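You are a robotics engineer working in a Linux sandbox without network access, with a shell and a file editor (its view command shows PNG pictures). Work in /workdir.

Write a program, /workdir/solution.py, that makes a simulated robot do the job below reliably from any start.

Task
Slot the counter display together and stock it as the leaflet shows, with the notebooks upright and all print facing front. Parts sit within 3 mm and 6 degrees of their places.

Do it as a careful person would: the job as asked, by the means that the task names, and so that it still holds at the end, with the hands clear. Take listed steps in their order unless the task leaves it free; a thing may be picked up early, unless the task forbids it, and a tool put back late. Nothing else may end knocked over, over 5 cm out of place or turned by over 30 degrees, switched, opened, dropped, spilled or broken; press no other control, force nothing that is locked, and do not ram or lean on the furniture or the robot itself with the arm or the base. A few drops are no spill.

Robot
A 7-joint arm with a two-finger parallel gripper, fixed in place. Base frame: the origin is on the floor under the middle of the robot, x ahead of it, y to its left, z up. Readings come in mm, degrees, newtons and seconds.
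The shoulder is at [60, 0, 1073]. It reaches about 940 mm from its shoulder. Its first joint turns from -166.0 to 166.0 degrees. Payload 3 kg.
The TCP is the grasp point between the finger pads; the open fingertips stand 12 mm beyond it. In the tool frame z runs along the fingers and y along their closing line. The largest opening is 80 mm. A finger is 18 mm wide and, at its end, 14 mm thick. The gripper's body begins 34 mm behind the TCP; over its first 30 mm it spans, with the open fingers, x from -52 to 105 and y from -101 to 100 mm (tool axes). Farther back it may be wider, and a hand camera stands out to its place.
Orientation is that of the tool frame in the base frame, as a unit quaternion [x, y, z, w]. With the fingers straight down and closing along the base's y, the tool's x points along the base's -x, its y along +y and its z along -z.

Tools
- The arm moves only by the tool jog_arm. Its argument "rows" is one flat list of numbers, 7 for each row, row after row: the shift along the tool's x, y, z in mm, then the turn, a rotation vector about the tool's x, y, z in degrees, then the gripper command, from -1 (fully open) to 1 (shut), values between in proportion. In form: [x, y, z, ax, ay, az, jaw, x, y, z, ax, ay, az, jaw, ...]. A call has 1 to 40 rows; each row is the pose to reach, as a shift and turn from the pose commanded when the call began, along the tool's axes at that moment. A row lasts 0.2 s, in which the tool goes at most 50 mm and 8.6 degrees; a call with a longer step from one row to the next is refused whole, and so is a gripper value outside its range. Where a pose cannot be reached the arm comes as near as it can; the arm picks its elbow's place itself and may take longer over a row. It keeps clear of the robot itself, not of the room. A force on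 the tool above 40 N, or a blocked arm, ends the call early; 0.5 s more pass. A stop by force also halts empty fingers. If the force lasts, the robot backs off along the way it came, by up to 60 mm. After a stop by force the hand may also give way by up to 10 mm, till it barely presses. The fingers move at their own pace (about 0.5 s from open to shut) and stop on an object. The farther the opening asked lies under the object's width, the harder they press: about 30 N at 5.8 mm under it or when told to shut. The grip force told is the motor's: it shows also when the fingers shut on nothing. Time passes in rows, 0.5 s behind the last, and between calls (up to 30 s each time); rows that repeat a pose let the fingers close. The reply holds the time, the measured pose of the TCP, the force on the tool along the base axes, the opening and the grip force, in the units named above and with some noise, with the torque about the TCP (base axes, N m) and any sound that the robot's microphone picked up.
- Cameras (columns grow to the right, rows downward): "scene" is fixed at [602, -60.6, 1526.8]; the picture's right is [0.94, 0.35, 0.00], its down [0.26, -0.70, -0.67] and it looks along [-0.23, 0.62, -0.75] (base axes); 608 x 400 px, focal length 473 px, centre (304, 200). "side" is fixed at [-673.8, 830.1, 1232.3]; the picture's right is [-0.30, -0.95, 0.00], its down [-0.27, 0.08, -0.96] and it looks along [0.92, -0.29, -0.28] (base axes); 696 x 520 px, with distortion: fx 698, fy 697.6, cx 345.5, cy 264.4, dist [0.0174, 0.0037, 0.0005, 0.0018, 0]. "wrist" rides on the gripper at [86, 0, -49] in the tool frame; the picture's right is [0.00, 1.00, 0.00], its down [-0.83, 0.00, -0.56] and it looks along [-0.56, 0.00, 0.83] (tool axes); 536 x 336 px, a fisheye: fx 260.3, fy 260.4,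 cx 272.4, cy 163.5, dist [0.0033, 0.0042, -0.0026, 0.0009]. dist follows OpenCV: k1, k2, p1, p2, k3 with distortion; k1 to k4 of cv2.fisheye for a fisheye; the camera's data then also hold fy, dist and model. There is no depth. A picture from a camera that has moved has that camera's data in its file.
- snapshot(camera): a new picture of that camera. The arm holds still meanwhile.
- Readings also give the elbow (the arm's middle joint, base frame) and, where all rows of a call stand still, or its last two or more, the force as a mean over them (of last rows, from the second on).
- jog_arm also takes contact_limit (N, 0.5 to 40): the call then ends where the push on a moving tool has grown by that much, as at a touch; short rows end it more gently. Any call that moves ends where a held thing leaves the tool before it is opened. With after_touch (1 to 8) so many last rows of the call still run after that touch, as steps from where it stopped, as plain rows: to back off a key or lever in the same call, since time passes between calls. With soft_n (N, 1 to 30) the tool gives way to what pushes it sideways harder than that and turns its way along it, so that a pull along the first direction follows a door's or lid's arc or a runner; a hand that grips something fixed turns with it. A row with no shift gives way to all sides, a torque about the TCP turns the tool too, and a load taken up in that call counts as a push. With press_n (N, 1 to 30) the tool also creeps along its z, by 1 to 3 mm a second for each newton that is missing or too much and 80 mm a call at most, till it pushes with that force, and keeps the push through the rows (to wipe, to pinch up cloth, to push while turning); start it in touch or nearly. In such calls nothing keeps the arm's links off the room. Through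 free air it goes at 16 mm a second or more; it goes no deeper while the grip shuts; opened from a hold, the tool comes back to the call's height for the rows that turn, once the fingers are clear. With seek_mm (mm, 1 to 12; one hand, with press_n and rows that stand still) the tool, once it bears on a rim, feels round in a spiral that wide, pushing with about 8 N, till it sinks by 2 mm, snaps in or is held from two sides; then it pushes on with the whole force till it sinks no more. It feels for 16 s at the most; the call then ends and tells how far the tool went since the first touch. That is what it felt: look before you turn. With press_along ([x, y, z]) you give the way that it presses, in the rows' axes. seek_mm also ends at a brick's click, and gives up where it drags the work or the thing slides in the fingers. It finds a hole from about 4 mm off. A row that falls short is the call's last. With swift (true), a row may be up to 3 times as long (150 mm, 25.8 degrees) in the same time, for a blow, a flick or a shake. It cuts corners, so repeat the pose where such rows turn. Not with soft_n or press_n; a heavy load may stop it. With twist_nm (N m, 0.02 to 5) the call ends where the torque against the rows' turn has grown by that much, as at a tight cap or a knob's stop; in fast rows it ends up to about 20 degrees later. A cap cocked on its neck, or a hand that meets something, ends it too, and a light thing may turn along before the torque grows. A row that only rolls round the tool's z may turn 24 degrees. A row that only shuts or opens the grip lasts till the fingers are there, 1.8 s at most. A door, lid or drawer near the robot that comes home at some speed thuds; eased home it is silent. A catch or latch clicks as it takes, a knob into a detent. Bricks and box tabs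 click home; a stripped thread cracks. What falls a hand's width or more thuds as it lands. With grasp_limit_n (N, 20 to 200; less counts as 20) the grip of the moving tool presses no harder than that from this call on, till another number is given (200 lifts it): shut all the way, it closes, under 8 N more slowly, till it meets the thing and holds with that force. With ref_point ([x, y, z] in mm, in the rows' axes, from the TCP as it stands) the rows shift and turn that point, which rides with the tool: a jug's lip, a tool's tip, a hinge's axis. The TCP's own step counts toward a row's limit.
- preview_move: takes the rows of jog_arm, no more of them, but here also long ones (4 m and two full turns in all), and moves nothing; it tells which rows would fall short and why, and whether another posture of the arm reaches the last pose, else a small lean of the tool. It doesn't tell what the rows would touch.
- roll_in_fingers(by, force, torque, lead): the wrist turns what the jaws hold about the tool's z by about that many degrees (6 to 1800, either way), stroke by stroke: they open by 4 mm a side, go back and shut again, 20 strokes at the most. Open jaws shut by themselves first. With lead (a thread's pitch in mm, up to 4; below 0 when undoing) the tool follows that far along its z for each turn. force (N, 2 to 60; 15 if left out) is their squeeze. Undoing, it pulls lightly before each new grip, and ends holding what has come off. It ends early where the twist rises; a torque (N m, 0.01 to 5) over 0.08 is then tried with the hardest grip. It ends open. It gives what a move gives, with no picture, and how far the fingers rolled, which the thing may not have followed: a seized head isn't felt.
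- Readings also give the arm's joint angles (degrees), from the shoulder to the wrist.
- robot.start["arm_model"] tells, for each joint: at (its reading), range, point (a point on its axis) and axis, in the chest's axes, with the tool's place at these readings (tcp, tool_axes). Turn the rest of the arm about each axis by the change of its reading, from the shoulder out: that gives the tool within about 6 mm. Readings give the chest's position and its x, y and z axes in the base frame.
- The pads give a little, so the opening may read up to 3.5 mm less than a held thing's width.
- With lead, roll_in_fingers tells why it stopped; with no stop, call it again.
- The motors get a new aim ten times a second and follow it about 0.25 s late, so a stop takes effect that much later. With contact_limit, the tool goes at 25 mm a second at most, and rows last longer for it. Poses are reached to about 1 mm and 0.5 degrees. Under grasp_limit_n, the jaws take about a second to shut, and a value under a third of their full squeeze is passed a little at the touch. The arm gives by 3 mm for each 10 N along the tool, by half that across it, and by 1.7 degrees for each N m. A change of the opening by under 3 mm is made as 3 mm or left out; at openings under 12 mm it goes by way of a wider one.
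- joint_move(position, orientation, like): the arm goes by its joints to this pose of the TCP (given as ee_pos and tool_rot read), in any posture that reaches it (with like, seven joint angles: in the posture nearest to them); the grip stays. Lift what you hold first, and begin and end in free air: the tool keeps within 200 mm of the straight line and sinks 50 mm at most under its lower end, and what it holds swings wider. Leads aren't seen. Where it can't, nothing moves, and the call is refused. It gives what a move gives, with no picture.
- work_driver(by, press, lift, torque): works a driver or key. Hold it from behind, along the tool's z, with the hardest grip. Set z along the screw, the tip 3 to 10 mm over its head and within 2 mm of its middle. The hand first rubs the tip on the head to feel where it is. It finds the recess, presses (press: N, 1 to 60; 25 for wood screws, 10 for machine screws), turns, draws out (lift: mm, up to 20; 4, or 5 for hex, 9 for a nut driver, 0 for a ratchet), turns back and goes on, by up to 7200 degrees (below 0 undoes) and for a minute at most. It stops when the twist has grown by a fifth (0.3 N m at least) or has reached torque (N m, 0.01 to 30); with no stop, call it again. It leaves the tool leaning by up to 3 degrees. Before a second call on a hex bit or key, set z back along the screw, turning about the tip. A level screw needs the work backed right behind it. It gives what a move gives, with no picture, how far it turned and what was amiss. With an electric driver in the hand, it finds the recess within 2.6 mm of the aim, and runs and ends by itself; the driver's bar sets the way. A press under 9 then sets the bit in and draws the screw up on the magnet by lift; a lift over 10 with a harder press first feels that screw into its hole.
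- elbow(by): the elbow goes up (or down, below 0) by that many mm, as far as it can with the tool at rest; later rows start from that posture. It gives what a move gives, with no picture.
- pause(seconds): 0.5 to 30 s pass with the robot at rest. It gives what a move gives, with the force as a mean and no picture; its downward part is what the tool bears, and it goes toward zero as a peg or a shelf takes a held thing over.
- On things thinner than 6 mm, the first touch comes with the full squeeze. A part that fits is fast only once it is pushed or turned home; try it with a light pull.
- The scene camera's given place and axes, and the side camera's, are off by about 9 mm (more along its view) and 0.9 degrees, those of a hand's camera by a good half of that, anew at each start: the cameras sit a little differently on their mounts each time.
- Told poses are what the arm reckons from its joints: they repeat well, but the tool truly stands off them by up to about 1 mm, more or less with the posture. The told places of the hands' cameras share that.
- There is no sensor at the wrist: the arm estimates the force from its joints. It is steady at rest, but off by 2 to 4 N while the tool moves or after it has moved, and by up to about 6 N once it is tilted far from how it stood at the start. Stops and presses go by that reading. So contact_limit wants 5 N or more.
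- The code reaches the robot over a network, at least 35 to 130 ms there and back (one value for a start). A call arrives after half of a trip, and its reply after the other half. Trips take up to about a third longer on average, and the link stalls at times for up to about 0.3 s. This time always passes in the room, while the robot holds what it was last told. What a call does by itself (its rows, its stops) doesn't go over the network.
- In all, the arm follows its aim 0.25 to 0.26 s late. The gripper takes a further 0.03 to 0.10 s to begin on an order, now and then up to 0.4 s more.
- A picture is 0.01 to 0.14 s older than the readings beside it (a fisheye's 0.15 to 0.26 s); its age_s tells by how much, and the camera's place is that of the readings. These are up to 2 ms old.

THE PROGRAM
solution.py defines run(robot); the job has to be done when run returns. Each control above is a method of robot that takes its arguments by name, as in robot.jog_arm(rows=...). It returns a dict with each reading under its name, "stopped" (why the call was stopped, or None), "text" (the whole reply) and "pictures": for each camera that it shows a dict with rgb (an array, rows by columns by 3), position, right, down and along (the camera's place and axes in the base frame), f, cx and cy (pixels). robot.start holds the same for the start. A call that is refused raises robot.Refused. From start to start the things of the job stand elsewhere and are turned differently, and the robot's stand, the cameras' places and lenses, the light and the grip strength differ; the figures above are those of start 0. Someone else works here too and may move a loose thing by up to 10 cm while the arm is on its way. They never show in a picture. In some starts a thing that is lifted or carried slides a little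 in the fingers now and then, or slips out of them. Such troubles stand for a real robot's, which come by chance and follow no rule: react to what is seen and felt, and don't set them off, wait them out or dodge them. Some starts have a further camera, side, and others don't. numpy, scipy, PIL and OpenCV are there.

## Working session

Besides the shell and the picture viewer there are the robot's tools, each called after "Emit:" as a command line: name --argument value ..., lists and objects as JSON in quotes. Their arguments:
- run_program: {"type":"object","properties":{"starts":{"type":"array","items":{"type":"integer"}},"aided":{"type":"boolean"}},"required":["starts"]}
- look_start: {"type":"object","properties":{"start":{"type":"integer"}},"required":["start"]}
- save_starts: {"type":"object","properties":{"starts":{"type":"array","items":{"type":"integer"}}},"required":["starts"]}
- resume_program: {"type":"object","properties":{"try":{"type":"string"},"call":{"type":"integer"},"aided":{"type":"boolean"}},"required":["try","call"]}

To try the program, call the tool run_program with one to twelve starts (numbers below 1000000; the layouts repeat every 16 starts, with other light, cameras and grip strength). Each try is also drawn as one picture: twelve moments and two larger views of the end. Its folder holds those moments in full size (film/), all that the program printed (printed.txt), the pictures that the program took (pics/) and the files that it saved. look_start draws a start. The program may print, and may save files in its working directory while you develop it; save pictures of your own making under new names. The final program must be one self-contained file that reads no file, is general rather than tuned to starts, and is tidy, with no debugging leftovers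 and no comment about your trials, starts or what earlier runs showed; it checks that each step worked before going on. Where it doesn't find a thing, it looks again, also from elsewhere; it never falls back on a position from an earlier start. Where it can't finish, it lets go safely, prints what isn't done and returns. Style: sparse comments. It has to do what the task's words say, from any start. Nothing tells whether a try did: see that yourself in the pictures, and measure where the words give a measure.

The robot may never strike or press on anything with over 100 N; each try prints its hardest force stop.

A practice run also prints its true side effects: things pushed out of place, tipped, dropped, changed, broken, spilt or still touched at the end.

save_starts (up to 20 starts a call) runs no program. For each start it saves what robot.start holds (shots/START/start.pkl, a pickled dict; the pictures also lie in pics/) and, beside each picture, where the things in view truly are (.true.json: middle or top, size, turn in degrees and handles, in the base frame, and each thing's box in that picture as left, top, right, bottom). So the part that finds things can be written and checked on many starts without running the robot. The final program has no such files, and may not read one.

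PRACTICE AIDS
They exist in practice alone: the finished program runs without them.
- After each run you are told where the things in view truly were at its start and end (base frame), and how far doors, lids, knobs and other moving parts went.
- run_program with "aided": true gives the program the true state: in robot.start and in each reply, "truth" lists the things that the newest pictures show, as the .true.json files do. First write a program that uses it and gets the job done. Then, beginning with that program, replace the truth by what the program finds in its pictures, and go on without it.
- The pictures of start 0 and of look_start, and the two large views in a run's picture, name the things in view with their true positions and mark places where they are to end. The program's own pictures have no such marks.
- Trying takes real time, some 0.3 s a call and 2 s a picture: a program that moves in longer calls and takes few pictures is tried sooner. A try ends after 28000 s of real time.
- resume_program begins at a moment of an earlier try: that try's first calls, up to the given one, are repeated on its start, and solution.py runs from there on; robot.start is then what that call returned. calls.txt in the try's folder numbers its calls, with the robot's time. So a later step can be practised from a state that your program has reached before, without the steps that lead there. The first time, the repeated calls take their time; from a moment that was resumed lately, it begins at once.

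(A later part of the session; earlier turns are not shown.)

```bash
cd /workdir/dev; wc -l p?_*.py; cat p1_geo.py
```

```text
   312 p1_geo.py
   197 p2_vis.py
   137 p3_find.py
   234 p3_loose.py
   223 p4_arm.py
   557 p5_job.py
   487 p6_rescue.py
    62 p7_run.py
  2209 total
"""Slots the counter display together and stocks it, guided by the wrist camera.

Lengths are mm and angles degrees. A part's own frame has x along its width, y through
its thickness (print faces -y) and z up from its foot.
"""
import contextlib
import functools
import itertools

import cv2
import numpy as np
from scipy.ndimage import gaussian_filter1d
from scipy.spatial import ConvexHull, cKDTree
from scipy.spatial.transform import Rotation

TABLE = 740.0
SHOULDER = np.array([60.0, 0.0, 1073.0])

# Colours as they look beside the table's, which gives the white balance.
COLOURS = {
    "table": (110, 114, 126), "plinth": (190, 172, 160), "slot": (55, 47, 43), "face": (205, 165, 124),
    "edge": (116, 86, 66), "holder": (86, 63, 50), "orange": (245, 155, 70), "post": (185, 143, 113),
    "green": (72, 145, 100), "blue": (70, 92, 168), "red": (172, 46, 84), "black": (60, 56, 61),
    "pages": (190, 174, 178), "paper": (225, 205, 198), "pad": (60, 57, 58), "finger": (190, 182, 184),
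}
MATERIALS = list(COLOURS)
PALETTE = np.array(list(COLOURS.values()), np.float32)


# ---------------------------------------------------------------- poses

def pose(shift=(0, 0, 0), turn=(0, 0, 0)):
    m = np.eye(4)
    m[:3, :3] = Rotation.from_rotvec(np.asarray(turn, float), degrees=True).as_matrix()
    m[:3, 3] = shift
    return m


def standing(x, y, z, yaw=0.0):
    return pose((x, y, z), (0, 0, yaw))


def shifted(m, x=0.0, y=0.0, z=0.0):
    return pose((x, y, z)) @ m


def inverse(m):
    return np.linalg.inv(m)


def carry(m, points):
    return np.asarray(points, float) @ m[:3, :3].T + m[:3, 3]


def twist(m):
    return np.r_[m[:3, 3], Rotation.from_matrix(m[:3, :3]).as_rotvec(degrees=True)]


def heading(m):
    return np.degrees(np.arctan2(m[1, 0], m[0, 0]))


def bearing(p):
    return np.degrees(np.arctan2(p[1] - SHOULDER[1], p[0] - SHOULDER[0]))


def radius(p):
    return np.hypot(p[0] - SHOULDER[0], p[1] - SHOULDER[1])


def polar(azimuth, r, z):
    a = np.radians(azimuth)
    return np.array([SHOULDER[0] + r * np.cos(a), SHOULDER[1] + r * np.sin(a), z])


def wrap(angle):
    return (angle + 180) % 360 - 180


def unit(v):
    return v / (np.linalg.norm(v, axis=-1, keepdims=True) + 1e-9)


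# ---------------------------------------------------------------- shapes

class Solid:
    """A convex piece; its faces across y have one material, the others another."""
    PLANES = 14

    def __init__(self, corners, face, rim=None):
        self.corners = np.array(corners, float)
        equations = ConvexHull(self.corners).equations
        planes = equations[np.unique(equations.round(3) + 0.0, axis=0, return_index=True)[1]]
        on = np.abs(self.corners @ planes[:, :3].T + planes[:, 3]) < 1e-3
        self.edges = [(self.corners[i], self.corners[j])
                      for i, j in itertools.combinations(range(len(on)), 2) if (on[i] & on[j]).sum() > 1]
        self.planes = planes[np.arange(self.PLANES) % len(planes)]
        self.material = np.where(np.abs(self.planes[:, 1]) > 0.99, MATERIALS.index(face), MATERIALS.index(rim or face))


def plate(outline, y=(-2, 2), face="face", rim="edge"):
    return Solid([(x, side, z) for x, z in outline for side in y], face, rim)


def block(x, y, z, face, rim=None):
    return Solid(list(itertools.product(x, y, z)), face, rim)


def peg(x, y, rings, material, sides=12):
    turns = (np.arange(sides) + 0.5) * 2 * np.pi / sides
    return Solid([(x + r * np.cos(a), y + r * np.sin(a), z) for r, z in rings for a in turns], material)


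def mirrored(outline):
    return [[(side * x, z) for x, z in outline] for side in (-1, 1)]


SLOT_X, SLOT_Y, HOLE_X, HOLE_Y, PLINTH_TOP = 90.0, -13.0, 60.0, 32.0, 22.0
PITCH, GAP = 17.0, 2.25
POST_Y = 5.75
GROOVES = -90, -35, 25, 90


def plinth_shape():
    top = (PLINTH_TOP, PLINTH_TOP + 0.02)
    solids = [block((-112, 112), (-55, 55), (0, PLINTH_TOP), "plinth")]
    for s in (-1, 1):
        solids += [block((s * 5, s * 84), (-9.5, 0.5), (PLINTH_TOP, 52), "plinth"),
                   block((s * SLOT_X - 2.3, s * SLOT_X + 2.3), (SLOT_Y - 25.3, SLOT_Y + 25.3), top, "slot"),
                   peg(s * HOLE_X, HOLE_Y, [(4.3, z) for z in top], "slot")]
    return solids


def side_shape():
    a, b = PITCH - GAP, PITCH + GAP
    return [plate(outline) for outline in (
        [(-23.5, 0), (23.5, 0), (25, 1.5), (25, 14), (-25, 14), (-25, 1.5)],
        [(-34, 14), (34, 14), (34, 34), (-34, 34)],
        [(-34, 34), (-b, 34), (-b, 68), (-b - 1, 72.6), (-34, 52)],
        [(-a, 34), (-GAP, 34), (-GAP, 93), (-GAP - 1, 98), (1 - a, 82.4), (-a, 76)],
        [(GAP, 34), (a, 34), (a, 113), (a - 1, 118), (10, 118), (GAP + 1, 107.9), (GAP, 102)],
        [(b, 34), (34, 34), (34, 118), (b + 1, 118), (b, 113)])]


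def cross_shape(height):
    a, b = SLOT_X - GAP, SLOT_X + GAP
    outlines = [[(1 - a, 0), (a - 1, 0), (a, 4), (a, 20), (-a, 20), (-a, 4)],
                [(-104, 20), (104, 20), (104, 36), (-104, 36)]]
    outlines += mirrored([(b + 1, 0), (104, 0), (104, 20), (b, 20), (b, 4)])
    outlines += mirrored([(GAP, 36), (104, 36), (104, height - 5), (99, height), (GAP + 1, height), (GAP, height - 4)])
    return [plate(outline) for outline in outlines]


def divider_shape():
    a, b = PITCH - GAP, PITCH + GAP
    outlines = [[(-30, 16), (30, 16), (30, 105), (0, 105), (-30, 40)]]
    outlines += mirrored([(b + 1, 0), (30, 0), (30, 16), (b, 16), (b, 4)])
    outlines += mirrored([(GAP + 1, 0), (a - 1, 0), (a, 4), (a, 16), (GAP, 16), (GAP, 4)])
    return [plate(outline) for outline in outlines]


def notebook_shape(colour):
    layers = ((-4.05, -3.7), colour), ((-3.7, 3.7), "pages"), ((3.7, 4.05), colour)
    return [block((-34.5, 40.3), y, (0, 127), material) for y, material in layers]


def header_shape():
    solids = [block((-95, 95), (-2 - POST_Y, 2 - POST_Y), (178, 244), "orange")]
    for x in (-HOLE_X, HOLE_X):
        solids += [peg(x, 0, [(3.9, 4), (3.9, 214)], "post", 8), peg(x, 0, [(2, 0), (3.9, 4)], "post", 8)]
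    return solids


def holder_shape(widths):
    solids = [block((-112, 112), (-110, 110), (0, 8), "holder")]
    for y, width in zip(GROOVES, widths):
        solids += [block((-108, 108), (y + s * width / 2, y + s * (width / 2 + 8)), (8, 24), "holder") for s in (-1, 1)]
    return solids


def leaflet_shape():
    lean = pose(turn=(-30, 0, 0))
    return [Solid(carry(lean, list(itertools.product((-213, 213), (0, 3), (0, 305)))), "paper")]


def finger_shape(opening):
    solids, g = [], opening / 2
    for s in (-1, 1):
        shank = ((8.1, -6), (15, -6), (18, -21), (27, -21), (18, -40), (27, -40))
        solids += [block((-8.45, 8.45), (s * g, s * (g + 9.4)), (-5.95, 9.45), "pad"),
                   block((-8.45, 8.45), (s * (g + 9.4), s * (g + 14)), (-5.95, 9.45), "finger"),
                   Solid([(x, s * (g + y), z) for x in (-8.45, 8.45) for y, z in shank[:4]], "finger"),
                   Solid([(x, s * (g + y), z) for x in (-10, 10) for y, z in shank[2:]], "finger")]
    return solids


class Body:
    """A rigid thing, posed in its parent's frame. It may stand off its rest pose by about play."""

    def __init__(self, name, solids, parent=None, rest=None, play=(0.6, 0.3, 0.2, 1.5, 0.2, 0.2)):
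        self.name, self.play, self.colour = name, play, MATERIALS[solids[0].material[np.abs(solids[0].planes[:, 1]).argmax()]]
        self.put(parent, rest)
        self.reshape(solids)

    def put(self, parent, rest):
        self.parent, self.rest, self.local = parent, rest, rest

    def reshape(self, solids):
        self.solids = solids
        self.planes = np.array([s.planes for s in solids])
        self.material = np.array([s.material for s in solids])
        self.corners = np.vstack([s.corners for s in solids])
        self.middle = (self.corners.min(0) + self.corners.max(0)) / 2
        self.slab = self.corners  # what the fingers can hold
        self.edges = np.array([(a, b) for s in solids for a, b in s.edges if np.linalg.norm(b - a) > 1.5])
        self.skin = self.surface()

    def edge_points(self, eye, spacing, near):
        """Points along the edges with their directions, about spacing radians apart as seen from eye or from near."""
        a, b = self.edges[:, 0], self.edges[:, 1]
        eye = carry(inverse(self.world), eye)
        angle = np.minimum(np.linalg.norm(unit(a - eye) - unit(b - eye), axis=1), np.linalg.norm(a - b, axis=1) / near) / spacing
        count = np.where(angle > 0.3, np.ceil(angle).astype(int) + 1, 0)
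        edge = np.repeat(np.arange(len(a)), count)
        share = (np.arange(len(edge)) - (np.cumsum(count) - count)[edge] + 1) / (count[edge] + 1)
        return a[edge] + share[:, None] * (b - a)[edge], unit(b - a)[edge]

    def surface(self, spacing=7.0):
        points = []
        for solid in self.solids:
            for a, b, c in solid.corners[ConvexHull(solid.corners).simplices]:
                n, m = (int(np.linalg.norm(d - a) / spacing * 2) + 1 for d in (b, c))
                u, v = np.meshgrid(np.linspace(0, 1, n + 1), np.linspace(0, 1, m + 1))
                points.append((a + u[..., None] * (b - a) + v[..., None] * (c - a))[u + v < 1.001])
        points = np.vstack(points)
        return points[np.unique(np.floor(points / spacing), axis=0, return_index=True)[1]]

    @property
    def world(self):
        return self.local if self.parent is None else self.parent.world @ self.local

    def within(self, other):
        return self is other or (self.parent is not None and self.parent.within(other))


def cast(bodies, origin, rays):
    """Follows unit rays to the first surface: its distance, body, material and normal."""
    down = np.minimum(rays[:, 2], -1e-3)
    depth = (TABLE - origin[2]) / down
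    owner, material = np.full(len(rays), -1), np.zeros(len(rays), int)
    normal = np.tile([0.0, 0.0, 1.0], (len(rays), 1))
    for index, body in enumerate(bodies):
        m = body.world
        start, along = carry(inverse(m), origin), rays @ m[:3, :3] + 1e-12
        t0, t1 = (body.corners.min(0) - start) / along, (body.corners.max(0) - start) / along
        near = np.flatnonzero(np.maximum(np.minimum(t0, t1).max(1), 0) <= np.maximum(t0, t1).min(1))
        if not len(near):
            continue
        slope = np.einsum("ni,spi->nsp", along[near], body.planes[..., :3])
        t = -(body.planes[..., :3] @ start + body.planes[..., 3]) / slope
        entries = np.where(slope < 0, t, -np.inf)
        entry = entries.max(2)
        entry[(entry <= 0) | (entry > np.where(slope > 0, t, np.inf).min(2))] = np.inf
        solid, row = entry.argmin(1), np.arange(len(near))
        first = entry[row, solid] < depth[near]
        hit, solid, row = near[first], solid[first], row[first]
        face = entries[row, solid].argmax(1)
        depth[hit], owner[hit], material[hit] = entry[row, solid], index, body.material[solid, face]
        normal[hit] = body.planes[solid, face, :3] @ m[:3, :3].T
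    return depth, owner, material, normal


class Scene:
    """What is known of the work place."""

    def __init__(self):
        self.plinth = Body("plinth", plinth_shape())
        self.book_holder = Body("book holder", holder_shape((4.8, 4.8, 9.6, 9.6)))
        self.board_holder = Body("board holder", holder_shape((4.8, 4.8, 4.8)) + [block((-80, 80), (75.5, 105), (8, 40), "holder")])
        self.leaflet = Body("leaflet", leaflet_shape())
        self.hand, self.opening, self.table = Body("hand", finger_shape(0)), -1, None
        books, boards = self.book_holder, self.board_holder
        self.sides = [Body("side board", side_shape(), books, standing(x, -90, 8)) for x in (-58, 58)]
        self.divider = Body("divider", divider_shape(), books, standing(0, -35, 8))
        self.notebooks = [Body(colour + " notebook", notebook_shape(colour), books, standing(x, y, 8), (1.5, 1, 0.2, 1.5, 0.2, 1))
                          for colour, x, y in (("green", -57, 25), ("blue", 57, 25), ("black", -57, 90), ("red", 57, 90))]
        self.boards = [Body(name + " cross board", cross_shape(height), boards, standing(0, y, 8))
                       for name, height, y in (("low", 48, -90), ("medium", 74, -35), ("tall", 100, 25))]
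        self.header = Body("header", header_shape(), boards, standing(0, 90, 8), (1, 1, 1, 1.5, 0.3, 0.5))
        self.header.slab = self.header.solids[0].corners
        for book in self.notebooks:
            book.slab = block((-40.3, 40.3), (-4.05, 4.05), (0, 127), "pages").corners
        self.parts = self.sides + self.boards + [self.divider] + self.notebooks + [self.header]
        self.bases = [self.plinth, books, boards, self.leaflet]

    def set_hand(self, where, opening):
        if opening != self.opening:
            self.hand.reshape(finger_shape(opening))
            out = np.abs(self.hand.edges[..., 1]).max(1) - opening / 2
            self.hand.edges = self.hand.edges[(out > 1) & (out < 10)]  # only the pads' outer edges are sharp
            self.opening = opening
        self.hand.local = where

    def known(self):
        return [b for b in self.bases + self.parts + [self.hand]
                if b.local is not None and (b.parent is None or b.parent.local is not None)]

    def others(self, thing):
        return [b for b in self.known() if not (b.within(thing) or b.within(self.hand))]

    def group(self, base):
        return [b for b in self.bases + self.parts if b.within(base)]
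```

```bash
cd /workdir/dev; cat p5_job.py
```

```text
# ---------------------------------------------------------------- handling the parts

CLEAR = TABLE + 285
FLAT = (5, 5, 0, 0, 0, 3)
UNSURE = (2, 1.5, 3, 2, 1.5, 1)
IN_PLANE = np.array([1, 0, 1, 0, 1, 0])
NARROW = (-85, 40, 310), (0, 0, 400), (85, 40, 310), (175, -20, 310)  # turn, distance back and height of the hand
WIDE = (-85, 85, 305), (0, 75, 305), (85, 85, 305), (175, 60, 305)

HALF_TURN = standing(0, 0, 0, 180)
LEAN = 12.0


class Step:
    """Where a part goes and how it may be held.

    Shifted by beside, its foot would land on something entry mm above the seat. mouth tells how it gets
    in: "slot" is a plain one, "stepped" has one wall higher than the other, others are chamfered.
    """

    def __init__(self, part, base, seat, entry, beside, grasps, mouth=None, turnable=False):
        self.part, self.base, self.seat, self.entry, self.beside = part, base, seat, entry, beside
        self.grasps, self.mouth, self.hover = grasps, mouth, (*beside, entry + SLACK + 12)
        self.turns = [np.eye(4)] + [HALF_TURN] * turnable

    def leaning(self, side, shift, share=1.0):
        """The part's pose in the base when it leans, with the foot's lower edge shifted from the mouth."""
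        toe = np.array([0, side * self.part.corners[:, 1].max(), 0])
        return self.seat @ pose(toe + shift + (0, 0, self.entry), (-side * share * LEAN, 0, 0)) @ pose(-toe)


def grasp(x, z, side, y=0.0, tilt=0.0):
    """The hand's pose in a part's frame, with the camera towards side * x."""
    return pointing_down((x, y, z), 90 + 90 * side, tilt)


def width(part, hold):
    """How wide the part is between the pads."""
    return np.ptp(carry(inverse(hold), part.slab)[:, 1])


def grasps_at(*places):
    return [grasp(x, z, side) for x, z in places for side in (1, -1)]


def leaflet_steps(scene):
    plinth, steps = scene.plinth, []
    for side, s in zip(scene.sides, (-1, 1)):
        steps.append(Step(side, plinth, standing(s * SLOT_X, SLOT_Y, 8, 90), 14, (0, -5.5 * s), grasps_at((8, 88), (14, 100)), "slot"))
    for board, y, entry, beside, z in zip(scene.boards, (-PITCH, 0, PITCH), (58.6, 84, 104), (-3, -3, 6), (42.5, 68.5, 88)):
        steps.append(Step(board, plinth, standing(0, SLOT_Y + y, PLINTH_TOP), entry, (6, beside),
                          [grasp(30 * s, z, s) for s in (1, -1)], "stepped" if beside < 0 else None, turnable=True))
    steps[-1].grasps = [grasp(end * x, 87, side * end, tilt=side * tilt)
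                        for x, tilt in ((30, 0), (40, 16), (30, 24), (62, 0)) for side in (1, -1) for end in (1, -1)]
    steps.append(Step(scene.divider, plinth, standing(0, SLOT_Y, 42, 90), 80, (7, 7), grasps_at((12, 96))))
    books = {book.name.split()[0]: book for book in scene.notebooks}
    for colour, x, row in (("green", 45, 0), ("red", -45, 0), ("blue", -45, 1), ("black", 45, 1)):
        seat = standing(x, SLOT_Y + PITCH * (row - 0.5), (PLINTH_TOP, 52)[row])
        steps.append(Step(books[colour], plinth, seat, (82, 74)[row], (np.sign(x) * 10, 3 * row), grasps_at((2, (100, 111)[row]), (2, 111))))
    steps.append(Step(scene.header, plinth, standing(0, HOLE_Y, 8), 14, (0, 10),
                      [grasp(x, 216, s, -POST_Y) for x in (0, 45, -45) for s in (1, -1)]))
    return steps


class Handler:
    """Finds the things and moves parts between the holders and the display."""

    def __init__(self, robot):
        self.robot, self.arm, self.scene = robot, Arm(robot), Scene()
        self.steps = leaflet_steps(self.scene)
        self.homes = {part: (part.parent, part.rest) for part in self.scene.parts}
        self.homes[self.scene.boards[2]] = self.homes[self.scene.boards[0]]
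        self.dragged, self.done, self.sure_hold = {}, [], True

    # ------------------------------------------------------------ looking

    def overview(self, azimuth, r=520):
        return self.look_from(pointing_down(polar(azimuth, r, max(TABLE + 390, self.height())), azimuth, -10))

    def look_from(self, hand):
        self.rise()
        self.arm.sweep(crossing(self.arm.pose, hand))
        self.arm.raise_elbow()
        return self.arm.look()

    def look_round(self, centre, stations=WIDE):
        """Pictures of a place on the table from all sides."""
        return [self.look_from(pointing_down(carry(standing(*centre[:2], TABLE, yaw), (-back, 0, z)), yaw, -8))
                for turn, back, z in stations for yaw in [bearing(centre) + turn]]

    def survey(self):
        scene, fixed = self.scene, self.robot.start["pictures"]["scene"]
        eye, along = np.array(fixed["position"]), np.array(fixed["along"])
        middle = bearing(eye + along * (TABLE - eye[2]) / along[2])
        self.arm.grip(80)
        views = [self.overview(middle + turn) for turn in (30, 0, -30)]
        further = [(middle + turn, r) for turn, r in ((-60, 520), (60, 520), (15, 620), (-15, 420), (95, 520), (-95, 520))]
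        for base in scene.bases:
            while not find(scene, views[-4:], base, calibrated=base is not scene.plinth):
                if further:
                    azimuth, r = further.pop(0)
                    views.append(self.overview(np.clip(azimuth, -150, 150), r))
                elif base is scene.leaflet:
                    break
                else:
                    raise Trouble(f"the {base.name} was not found")
            if base is scene.plinth:
                self.calibrate()
            note("found", base.name, twist(base.local)[[0, 1, 5]] if base.local is not None else None)  #D
        scene.table = table_top(scene, views)

    def calibrate(self):
        """Finds how the camera sits on the hand from pictures of the plinth and the fingers taken all round."""
        scene, arm, plinth = self.scene, self.arm, self.scene.plinth
        for _ in range(3):
            shots = self.look_round(plinth.world[:3, 3], NARROW)
            error = np.mean([twist(inverse(v.read @ arm.mount) @ v.told) for v in shots], 0)
            arm.mount = arm.mount @ pose(error[:3], error[3:])
            for view in shots:
                view.hand = view.told @ inverse(arm.mount)
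            freedom = {plinth: FLAT, arm.lens: MOUNT}
            refine(scene, shots, freedom, (8, 6, 4, 3, 2, 1))
            sets = refine(scene, shots, freedom, (5, 4, 3, 2, 1, 0.7), also=[scene.hand])
            note("lens", twist(arm.lens.local), [(e.support(plinth), e.support(scene.hand)) for e in sets])  #D
            if min(edges.support(plinth) for edges in sets) > 0.62:
                return
            arm.lens.local = np.eye(4)
            find(scene, shots[-1:], plinth, calibrated=False)
        raise Trouble("the plinth was lost from sight")

    def track(self, view, base, span=10, enough=0.58):
        """Updates the poses of a standing thing and its parts from a view; gives the edges if it was seen there."""
        group = self.scene.group(base)
        before = [body.local for body in group]
        fits = [(enough, None, before)]
        for reach in (0, span):
            if reach:
                search(self.scene, view, base, (reach, reach, 0, 0, 0, reach / 2))
            edges, = refine(self.scene, [view], {body: FLAT if body is base else body.play for body in group}, (3, 2, 1, 0.7))
            note("track", base.name, twist(inverse(before[0]) @ base.local)[[0, 1, 5]], edges.support(), len(edges.uv), [edges.support(b) for b in edges.bodies])  #D
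            fits.append((edges.support(), edges, [body.local for body in group]))
            for body, local in zip(group, before):
                body.local = local
            if fits[-1][0] > 0.72:
                break
        _, edges, best = max(fits, key=lambda fit: fit[0])
        for body, local in zip(group, best):
            body.local = local
        return edges

    def look_closely(self, base):
        if not self.track(self.arm.look(), base, 5, 0.48):
            raise Trouble(f"the {base.name} is not where it was")

    def locate(self, base):
        """Checks from above where a thing stands, and looks for it if it has been moved."""
        view = self.arm.look()
        if self.track(view, base):
            return
        note("trouble", "moved?", base.name)  #D
        if find(self.scene, [view], base):
            return
        centre = base.world[:3, 3]
        for turn, r in ((0, -90), (10, -150), (-10, -30)):
            if find(self.scene, [self.overview(bearing(centre) + turn, min(radius(centre) + r, 660))], base):
                return
        raise Trouble(f"the {base.name} was not found")

    # ------------------------------------------------------------ ways

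    def cloud(self, without=None, above=15):
        points = np.vstack([carry(b.world, b.skin) for b in self.scene.others(without)] + [np.zeros((0, 3))])
        return points[points[:, 2] > TABLE + above]

    def load(self):
        held = self.arm.held
        return held and (held, held.local)

    def height(self, load=None):
        """The hand's height for travelling above everything."""
        load = load or self.load()
        if not load:
            return CLEAR + 50
        hang = carry(load[1], load[0].corners)[:, 2].max()
        return max(CLEAR + 50, hang + (TABLE + 205 if load[0] is self.scene.header else CLEAR))

    def rise(self):
        here = self.arm.pose
        if here[2, 3] < self.height() - 15:
            way, gap = way_out(here, self.height(), self.cloud(), self.load())
            self.arm.move(*(way[1:] or [pulled_in(shifted(here, z=self.height() - here[2, 3]))]), step=30)

    def travel(self, goal):
        """Goes to where the hand can come down to goal from. A part is carried no higher than it must be."""
        here, cloud, load, top = self.arm.pose, self.cloud(), self.load(), self.height()
        lowest = max(here[2, 3], goal[2, 3]) if load and self.scene.leaflet.local is not None else top
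        for height in [*np.arange(lowest, top, 30), top]:
            up, down = (way_out(end, height, cloud, load)[0] for end in (here, goal))
            across = crossing(up[-1], down[-1])
            if way_clearance(up[-1:] + across, cloud, load, 7) > 7:
                break
        note("travel", height - TABLE, len(up), len(down))  #D
        self.arm.move(*up[1:], step=30)
        self.arm.sweep(across)
        if not load:
            self.arm.raise_elbow()

    def approach(self, base, goal):
        """Travels to base, checks where it stands and comes down to goal, given in its frame."""
        for _ in range(3):
            planned = base.world @ goal
            self.travel(planned)
            self.locate(base)
            if np.linalg.norm((base.world @ goal - planned)[:3, 3]) < 12 and np.linalg.norm((self.arm.pose - planned)[:2, 3]) < 200:
                break
        self.descend(base.world @ goal)

    def descend(self, goal):
        way, gap = way_out(goal, self.arm.pose[2, 3], self.cloud(), self.load())
        note("way", len(way), gap)  #D
        if gap < -1:
            raise Trouble("there is no clear way down")
        self.arm.move(*way[::-1], step=25)

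    def lift_for(self, part):
        """How far a part must be raised to be free of its holder."""
        return SLACK + (42 if part is self.scene.header else 25)

    def opening_for(self, part):
        return 18 if part in self.scene.notebooks else 13

    def above(self, part, hold):
        """The hand's pose, in the part's frame, with the fingertips just clear of its top."""
        return shifted(hold, z=part.corners[:, 2].max() - hold[2, 3] + 19)

    def reach_clearance(self, part, hold):
        cloud, clear = self.cloud(part), part.world @ self.above(part, hold)
        gap = way_clearance([part.world @ hold, clear], cloud)
        return min(gap, way_out(clear, self.height(), cloud)[1]) if gap > 0 else gap

    def pick_clearance(self, part, hold):
        cloud, hand, load = self.cloud(part), part.world @ hold, (part, inverse(hold))
        lifted = shifted(hand, z=self.lift_for(part))
        gap = min(way_clearance([hand, lifted], cloud), self.reach_clearance(part, hold))
        return min(gap, way_out(lifted, self.height(load), cloud, load)[1]) if gap > 0 else gap

    def lean_side(self, step, hold):
        """The side that a part can best lean to as it enters its slot, and the room there."""
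        cloud = self.cloud(step.part)
        sides = [np.sign(step.beside[1])] if step.base is self.scene.plinth else [1, -1]  # the riser is close on the inside
        return max((way_clearance([step.base.world @ step.leaning(side, (0, 0, -2)) @ hold], cloud), side) for side in sides)[::-1]

    def place_clearance(self, step, hold):
        cloud, load = self.cloud(step.part), (step.part, inverse(hold))
        hand, hover = step.base.world @ step.seat @ hold, step.base.world @ step.seat @ pose(step.hover) @ hold
        gap = way_clearance([hand, shifted(hand, z=step.entry), hover], cloud)
        if step.mouth == "slot":
            gap = min(gap, self.lean_side(step, hold)[1])
        return min(gap, way_out(hover, self.height(load), cloud, load)[1]) if gap > 0 else gap

    def choose(self, step):
        """The room at both ends with the first grasp that has enough, or else with the roomiest; and that grasp."""
        best = (-99, -99, None)
        for rank, hold in enumerate(step.grasps):
            gap = self.pick_clearance(step.part, hold)
            if min(gap, 7) - 0.4 * rank > best[0] and gap > 0:
                gap = min(gap, max(self.place_clearance(step, turn @ hold) for turn in step.turns))
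                best = max(best, (min(gap, 7) - 0.4 * rank, gap, hold), key=lambda option: option[0])
            if best[0] > 7 - 0.4 * (rank + 1):
                break
        note("choose", step.part.name, best[1], rank)  #D
        return best[1:]

    def choose_pull(self, step):
        """The room for drawing a board along its groove from under the header's sign, the grasp and the new pose."""
        board, best = step.part, (-99, None, None)
        start = board.local
        for end in (1, -1):
            goal = pose((end * 85 - start[0, 3], 0, 0)) @ start
            for (x, tilt), side in itertools.product(((85, 32), (87, 36), (88, 40)), (1, -1)):
                hold = grasp(end * x, 86, side * end, tilt=side * tilt)
                gap = self.reach_clearance(board, hold)
                board.local = goal
                if gap > max(best[0], 0):
                    ahead = carry(inverse(board.world), self.cloud(board)) * (end, 1, 1)
                    gap = min(gap, self.reach_clearance(board, hold), box_distance(ahead, (40, -2, 0), (104, 2, 100)) - 4)
                if gap > max(best[0], 0):
                    best = max(best, (min(gap, self.choose(step)[0]), hold, goal), key=lambda option: option[0])
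                board.local = start
                if best[0] > 3:
                    return best
        return best

    # ------------------------------------------------------------ handling

    def take(self, part, hold):
        """Takes a part that stands in a holder or in the display."""
        arm, base = self.arm, part.parent
        arm.grip(self.opening_for(part) + 6 * (base is not self.scene.plinth))
        self.approach(base, part.local @ self.above(part, hold))
        self.look_closely(base)
        note("part", offset(part))  #D
        arm.move(part.world @ self.above(part, hold), step=10)
        if not arm.feel(part.world @ hold, force=7, step=3):
            raise Trouble(f"the fingers met something at the {part.name}")
        self.close_on(part, hold)

    def close_on(self, part, hold):
        arm, opening = self.arm, self.arm.opening
        arm.grip(0)
        if arm.opening < 2 or not -4 < arm.opening - width(part, hold) < 2.5:
            note("missed", arm.opening)  #D
            arm.grip(opening)
            raise Trouble(f"the {part.name} was missed")
        note("taken", twist(inverse(part.world) @ arm.pose @ inverse(hold)), arm.reading["grasp_force"], arm.reading["joint angles"])  #D
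        taken = twist(inverse(hold) @ inverse(part.world) @ arm.pose) * IN_PLANE
        arm.held, self.sure_hold = part, part.parent is not None
        part.put(self.scene.hand, inverse(hold @ pose(taken[:3], taken[3:])))

    def aim(self, frame, foot):
        """The hand's pose that brings the held part's foot to a point in frame; a slight tilt is left as it is."""
        part, here = self.arm.held, self.arm.pose
        goal = frame @ inverse(part.local)
        if np.linalg.norm(twist(inverse(goal) @ here)[3:]) < 0.55:
            goal[:3, :3] = here[:3, :3]
        return shifted(goal, *(carry(frame, foot) - carry(goal, part.local[:3, 3])))

    def foot(self, frame):
        return carry(inverse(frame) @ self.arm.pose, self.arm.held.local[:3, 3])

    def has_slid(self, step, frame):
        """Lowers the part beside the mouth: if it touches early, it hangs lower in the fingers than it did."""
        arm, part, slide = self.arm, self.arm.held, 0
        if not arm.sound(self.aim(frame, (*step.beside, step.entry + (4 if self.sure_hold else -6)))):
            slide = self.foot(frame)[2] - step.entry - 0.5
            note("slide", slide, arm.opening)  #D
            part.put(part.parent, part.local @ pose((0, 0, -slide)))
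        if self.foot(frame)[2] < step.entry + 2:
            arm.move(self.aim(frame, (*step.beside, step.entry + 4)), step=4)
        return slide > 3.5

    def toe_in(self, step, frame):
        """Sets the foot's edge into a plain slot with the part leaning, slides it to the wall and rights it."""
        arm, hold, half = self.arm, inverse(self.arm.held.local), step.part.corners[:, 1].max()
        side = self.lean_side(step, hold)[0]
        for x, y in ((0, 0), (1.2, 0), (-1.2, 0), (0, 1), (0, -1), (2.4, 0.5), (-2.4, -0.5)):
            first, *rest = (step.base.world @ step.leaning(side, (x, y + side * across, z), share) @ hold for across, z, share in (
                (-half, 4, 1), (-half, -2, 1), (2, -3, 1), (2, -5, 0), (0, -7, 0)))
            arm.move(first, step=8)
            arm.feel(*rest[:2], force=10, step=1)
            arm.feel(*rest[2:], force=8, step=2.5)
            note("toe", (x, y), self.foot(frame), arm.reading["wrist_force"])  #D
            if self.foot(frame)[2] < step.entry - 4.5:
                return True
            arm.move(shifted(arm.pose, z=7), step=4)
        return False

    def enter(self, step, frame):
        """Brings the part from beside the mouth into it; tells whether that worked."""
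        if step.mouth == "slot":
            return self.toe_in(step, frame)
        if step.mouth == "stepped":
            x, z = step.beside[0], step.entry
            self.arm.feel(*[self.aim(frame, foot) for foot in ((x, 1.3, z + 4), (x, 1.3, z - 3), (x, 0.3, z - 8), (x, 0.3, z - 24))], force=9)
            note("stepped", self.foot(frame), self.arm.reading["wrist_force"])  #D
            self.arm.feel(self.aim(frame, (0, 0, self.foot(frame)[2])))
        else:
            self.arm.move(self.aim(frame, (0, 0, step.entry + 4)), step=4)
        return True

    def push_home(self, step, frame):
        """Lowers the held part onto its seat, feeling round where it sticks; tells whether it got there."""
        arm, far = self.arm, 9 if step.part is self.scene.header else 4
        along = [(s * k, 0) for k in range(1, far + 1) for s in (1, -1)]
        across = [(0, 1), (0, -1), (1, 1), (-1, -1), (1, -1), (-1, 1), (0, 2), (0, -2)]
        stride = (2.5, 1.8) if step.part is self.scene.header else (1.3, 0.9)
        centre = aside = self.foot(frame)[:2] * (step.mouth == "slot")
        left, lowest = [], np.inf
        while True:
            arm.feel(*[self.aim(frame, (*aside, z)) for z in (self.foot(frame)[2], -4)])
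            foot = self.foot(frame)
            note("insert", aside, foot, twist(inverse(frame) @ arm.pose @ step.part.local)[3:], arm.reading["wrist_force"])  #D
            if foot[2] < (35 if step.base is self.scene.plinth and step.part in self.scene.notebooks else 4):
                return True
            if foot[2] < lowest - 4:
                centre, lowest = foot[:2] if foot[2] < step.entry - 6 else aside, foot[2]
                left = along[:6] + across[:2] + along[6:] + across[2:] if foot[2] < 26 else across[:2] + along[:2] + across[2:] + along[2:]
            if not left:
                return False
            aside = centre + np.multiply(left.pop(0), stride)
            arm.move(shifted(arm.pose, z=5), step=4)

    def place(self, step):
        arm, part, base = self.arm, step.part, step.base
        turn = max(step.turns, key=lambda turn: self.place_clearance(step, turn @ inverse(part.local)))
        part.put(part.parent, part.local @ turn)
        self.approach(base, step.seat @ pose(step.hover) @ inverse(part.local))
        self.look_closely(base)
        frame = base.world @ step.seat
        note("hover", twist(inverse(frame) @ part.world))  #D
        arm.move(self.aim(frame, step.hover), step=6)
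        if self.has_slid(step, frame) and base is self.scene.plinth and part not in self.scene.notebooks + [self.scene.header]:
            trouble = f"the {part.name} has slid in the fingers"
        elif self.enter(step, frame) and self.push_home(step, frame):
            return self.release(base, step.seat)
        else:
            trouble = f"the {part.name} does not go in"
        arm.move(shifted(arm.pose, z=step.hover[2] - self.foot(frame)[2]), step=5)
        raise Trouble(trouble)

    def release(self, base, seat):
        arm, part = self.arm, self.arm.held
        hold, arm.held = inverse(part.local), None
        arm.grip(self.opening_for(part))
        part.put(base, seat)
        arm.move(shifted(arm.pose, z=max(self.above(part, hold)[2, 3] - hold[2, 3], 15) + 6), step=8)

    def look_at(self, part):
        """Takes a picture of a standing part's face from nearby."""
        arm, cloud, here = self.arm, self.cloud(), self.arm.pose
        front = -part.world[:3, 1]
        ways = [[here, shifted(here, z=up), shifted(here, *(side * 55 * front + (0, 0, up)))]
                for up in (25, 60, 100) for side in (1, -1)]
        way = next((w for w in ways if way_clearance(w, cloud, enough=8) > 8), None)
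        if way:
            arm.move(*way[1:], step=25)
        else:
            self.rise()
        return arm.look()

    def is_home(self, step):
        """Whether a part is in its place in the display, either way round if it may be; it then belongs to the plinth."""
        local = inverse(step.base.world) @ step.part.world
        for seat in (step.seat @ turn for turn in step.turns):
            off = twist(inverse(seat) @ local)
            if np.abs(off[:2]).max() < 4 and -6 < off[2] < 4 and np.linalg.norm(off[3:]) < 6:
                step.part.put(step.base, seat)
                step.part.local = local
                return True
        return False

    def is_seated(self, step, view):
        part = step.part
        part.local = part.rest
        if not self.track(view, step.base, 8, 0.48):
            return False
        search(self.scene, view, part, (2, 0, 6, 4, 0, 0))
        edges, = refine(self.scene, [view], {part: UNSURE}, (2, 1, 0.7))
        note("seated", offset(part), edges.support())  #D
        return edges.support() > 0.45 and self.is_home(step)

    def confirm(self, step):
        """Checks that a part that was let go sits in its place, looking from all sides if in doubt."""
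        part = step.part
        if self.is_seated(step, self.look_at(part)):
            return
        note("trouble", "seated?")  #D
        if not any(self.is_seated(step, view) for view in self.look_round(part.world[:3, 3])):
            part.put(None, part.world)
            raise Trouble(f"the {part.name} is not in its place")

    def handle(self, base, goal):
        """The hold, on the plinth's riser or a holder's rails, with most room for sliding it to goal; and that room."""
        if base is self.scene.plinth:
            holds = [grasp(x * side, 42, side, -4.5) for x in (-20, 20) for side in (1, -1)]
        else:
            holds = [grasp(x, 23, side, y) for y in (-90, -35) for x in (0, -70, 70) for side in (1, -1)]
        start, gaps = base.local, np.full(len(holds), 10.0)
        for base.local in (goal, start):
            cloud = self.cloud()
            for k, hold in enumerate(holds):
                hand = base.world @ hold
                gaps[k] = min(gaps[k], way_clearance([hand, shifted(hand, z=40)], cloud, enough=0))
                if gaps[k] > 0:
                    gaps[k] = min(gaps[k], way_out(shifted(hand, z=40), self.height(), cloud)[1])
        return holds[gaps.argmax()], gaps.max()

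    def drag(self, base, goal):
        """Slides the plinth or a holder over the table."""
        arm, width = self.arm, 10 if base is self.scene.plinth else 21
        hold, gap = self.handle(base, goal)
        note("drag", base.name, (goal - base.local)[:2, 3], twist(hold), gap)  #D
        if gap < 1:
            raise Trouble(f"there is no room to move the {base.name}")
        arm.grip(width + 15)
        self.approach(base, shifted(hold, z=40))
        self.look_closely(base)
        arm.move(base.world @ shifted(hold, z=26), step=10)
        try:
            if not arm.feel(base.world @ hold, force=7, step=3):
                raise Trouble(f"the fingers met something at the {base.name}")
            arm.grip(0)
            if not -4 < arm.opening - width < 2:
                raise Trouble(f"the {base.name} was missed")
            self.dragged.setdefault(base, base.local)
            hold = inverse(base.world) @ arm.pose
            arrived = arm.feel(goal @ hold, force=20, step=4)
            moved = arm.pose @ inverse(hold)
            base.local = standing(*moved[:2, 3], TABLE, heading(moved))
            note("drag", arrived, arm.reading["wrist_force"], arm.opening)  #D
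        finally:
            arm.grip(width + 15)
            arm.move(shifted(arm.pose, z=40), step=10)

    def may_slide(self, base, goal):
        others = np.vstack([carry(b.world, b.skin) for b in self.scene.others(base)])
        others = others[others[:, 2] < TABLE + 140] * (1, 1, 0)
        size = base.corners.max(0) * (1, 1, 0) + (0, 0, 50)
        gaps = [box_distance(carry(inverse(base.local + (goal - base.local) * share), others) * (1, 1, 0), -size, size)
                for share in (0, 0.3, 0.6, 1)]
        return min(gaps[1:]) > min(gaps[0], 6)

    def helpful_move(self, plan, step):
        """The shortest slide of a holder or the plinth after which plan finds room for the step."""
        moves = list(itertools.product(filter(None, [step.part.parent]), range(25, 146, 20), (0, 25, -25, 50, -50)))
        moves += itertools.product(self.scene.bases[:3], (25, 45, 70, 95, 120), range(0, 360, 30))
        for base, distance, turn in sorted(moves, key=lambda move: move[1] + 30 * (abs(wrap(move[2])) > 50)):
            start, a = base.local, np.radians(bearing(base.local[:3, 3]) + turn)
            short, goal = (shifted(start, -d * np.cos(a), -d * np.sin(a)) for d in (distance - 5, distance))
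            free = self.may_slide(base, goal)
            for base.local in (short, goal):
                free = free and plan(step)[0] > 1.5 and (base is not self.scene.plinth or self.leaves_room())
            base.local = start
            if free and self.handle(base, goal)[1] > 2:
                return base, goal

    def make_room(self, plan, step):
        """Gives what plan finds for the step, first sliding something out of the way or nearer if need be."""
        gap, *found = plan(step)
        move = gap < 1.5 and self.helpful_move(plan, step)
        if move:
            self.drag(*move)
            gap, *found = plan(step)
        if gap < 0:
            raise Trouble(f"there is no room to move the {step.part.name}")
        return found

    def leaves_room(self):
        """Whether the arm reaches all places in the display."""
        return all(any(in_reach(step.base.world @ step.seat @ pose((0, 0, z)) @ turn @ hold) for hold in step.grasps for turn in step.turns)
                   for step in self.steps if step.part not in self.done for z in (0, step.hover[2]))

    def transfer(self, step):
        self.take(step.part, *self.make_room(self.choose, step))
        self.arm.move(shifted(self.arm.pose, z=self.lift_for(step.part)), step=8)
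        self.place(step)

    def draw_out(self, step):
        """Pulls the board under the header's sign along its groove, holding it aslant by an end."""
        board, holder = step.part, step.part.parent
        hold, goal = self.make_room(self.choose_pull, step)
        start = board.local
        self.take(board, hold)
        self.arm.feel(pose(holder.world[:3, :3] @ (goal - start)[:3, 3]) @ self.arm.pose, force=12, step=4)
        self.release(holder, standing(self.foot(holder.world)[0], start[1, 3], 8))
```

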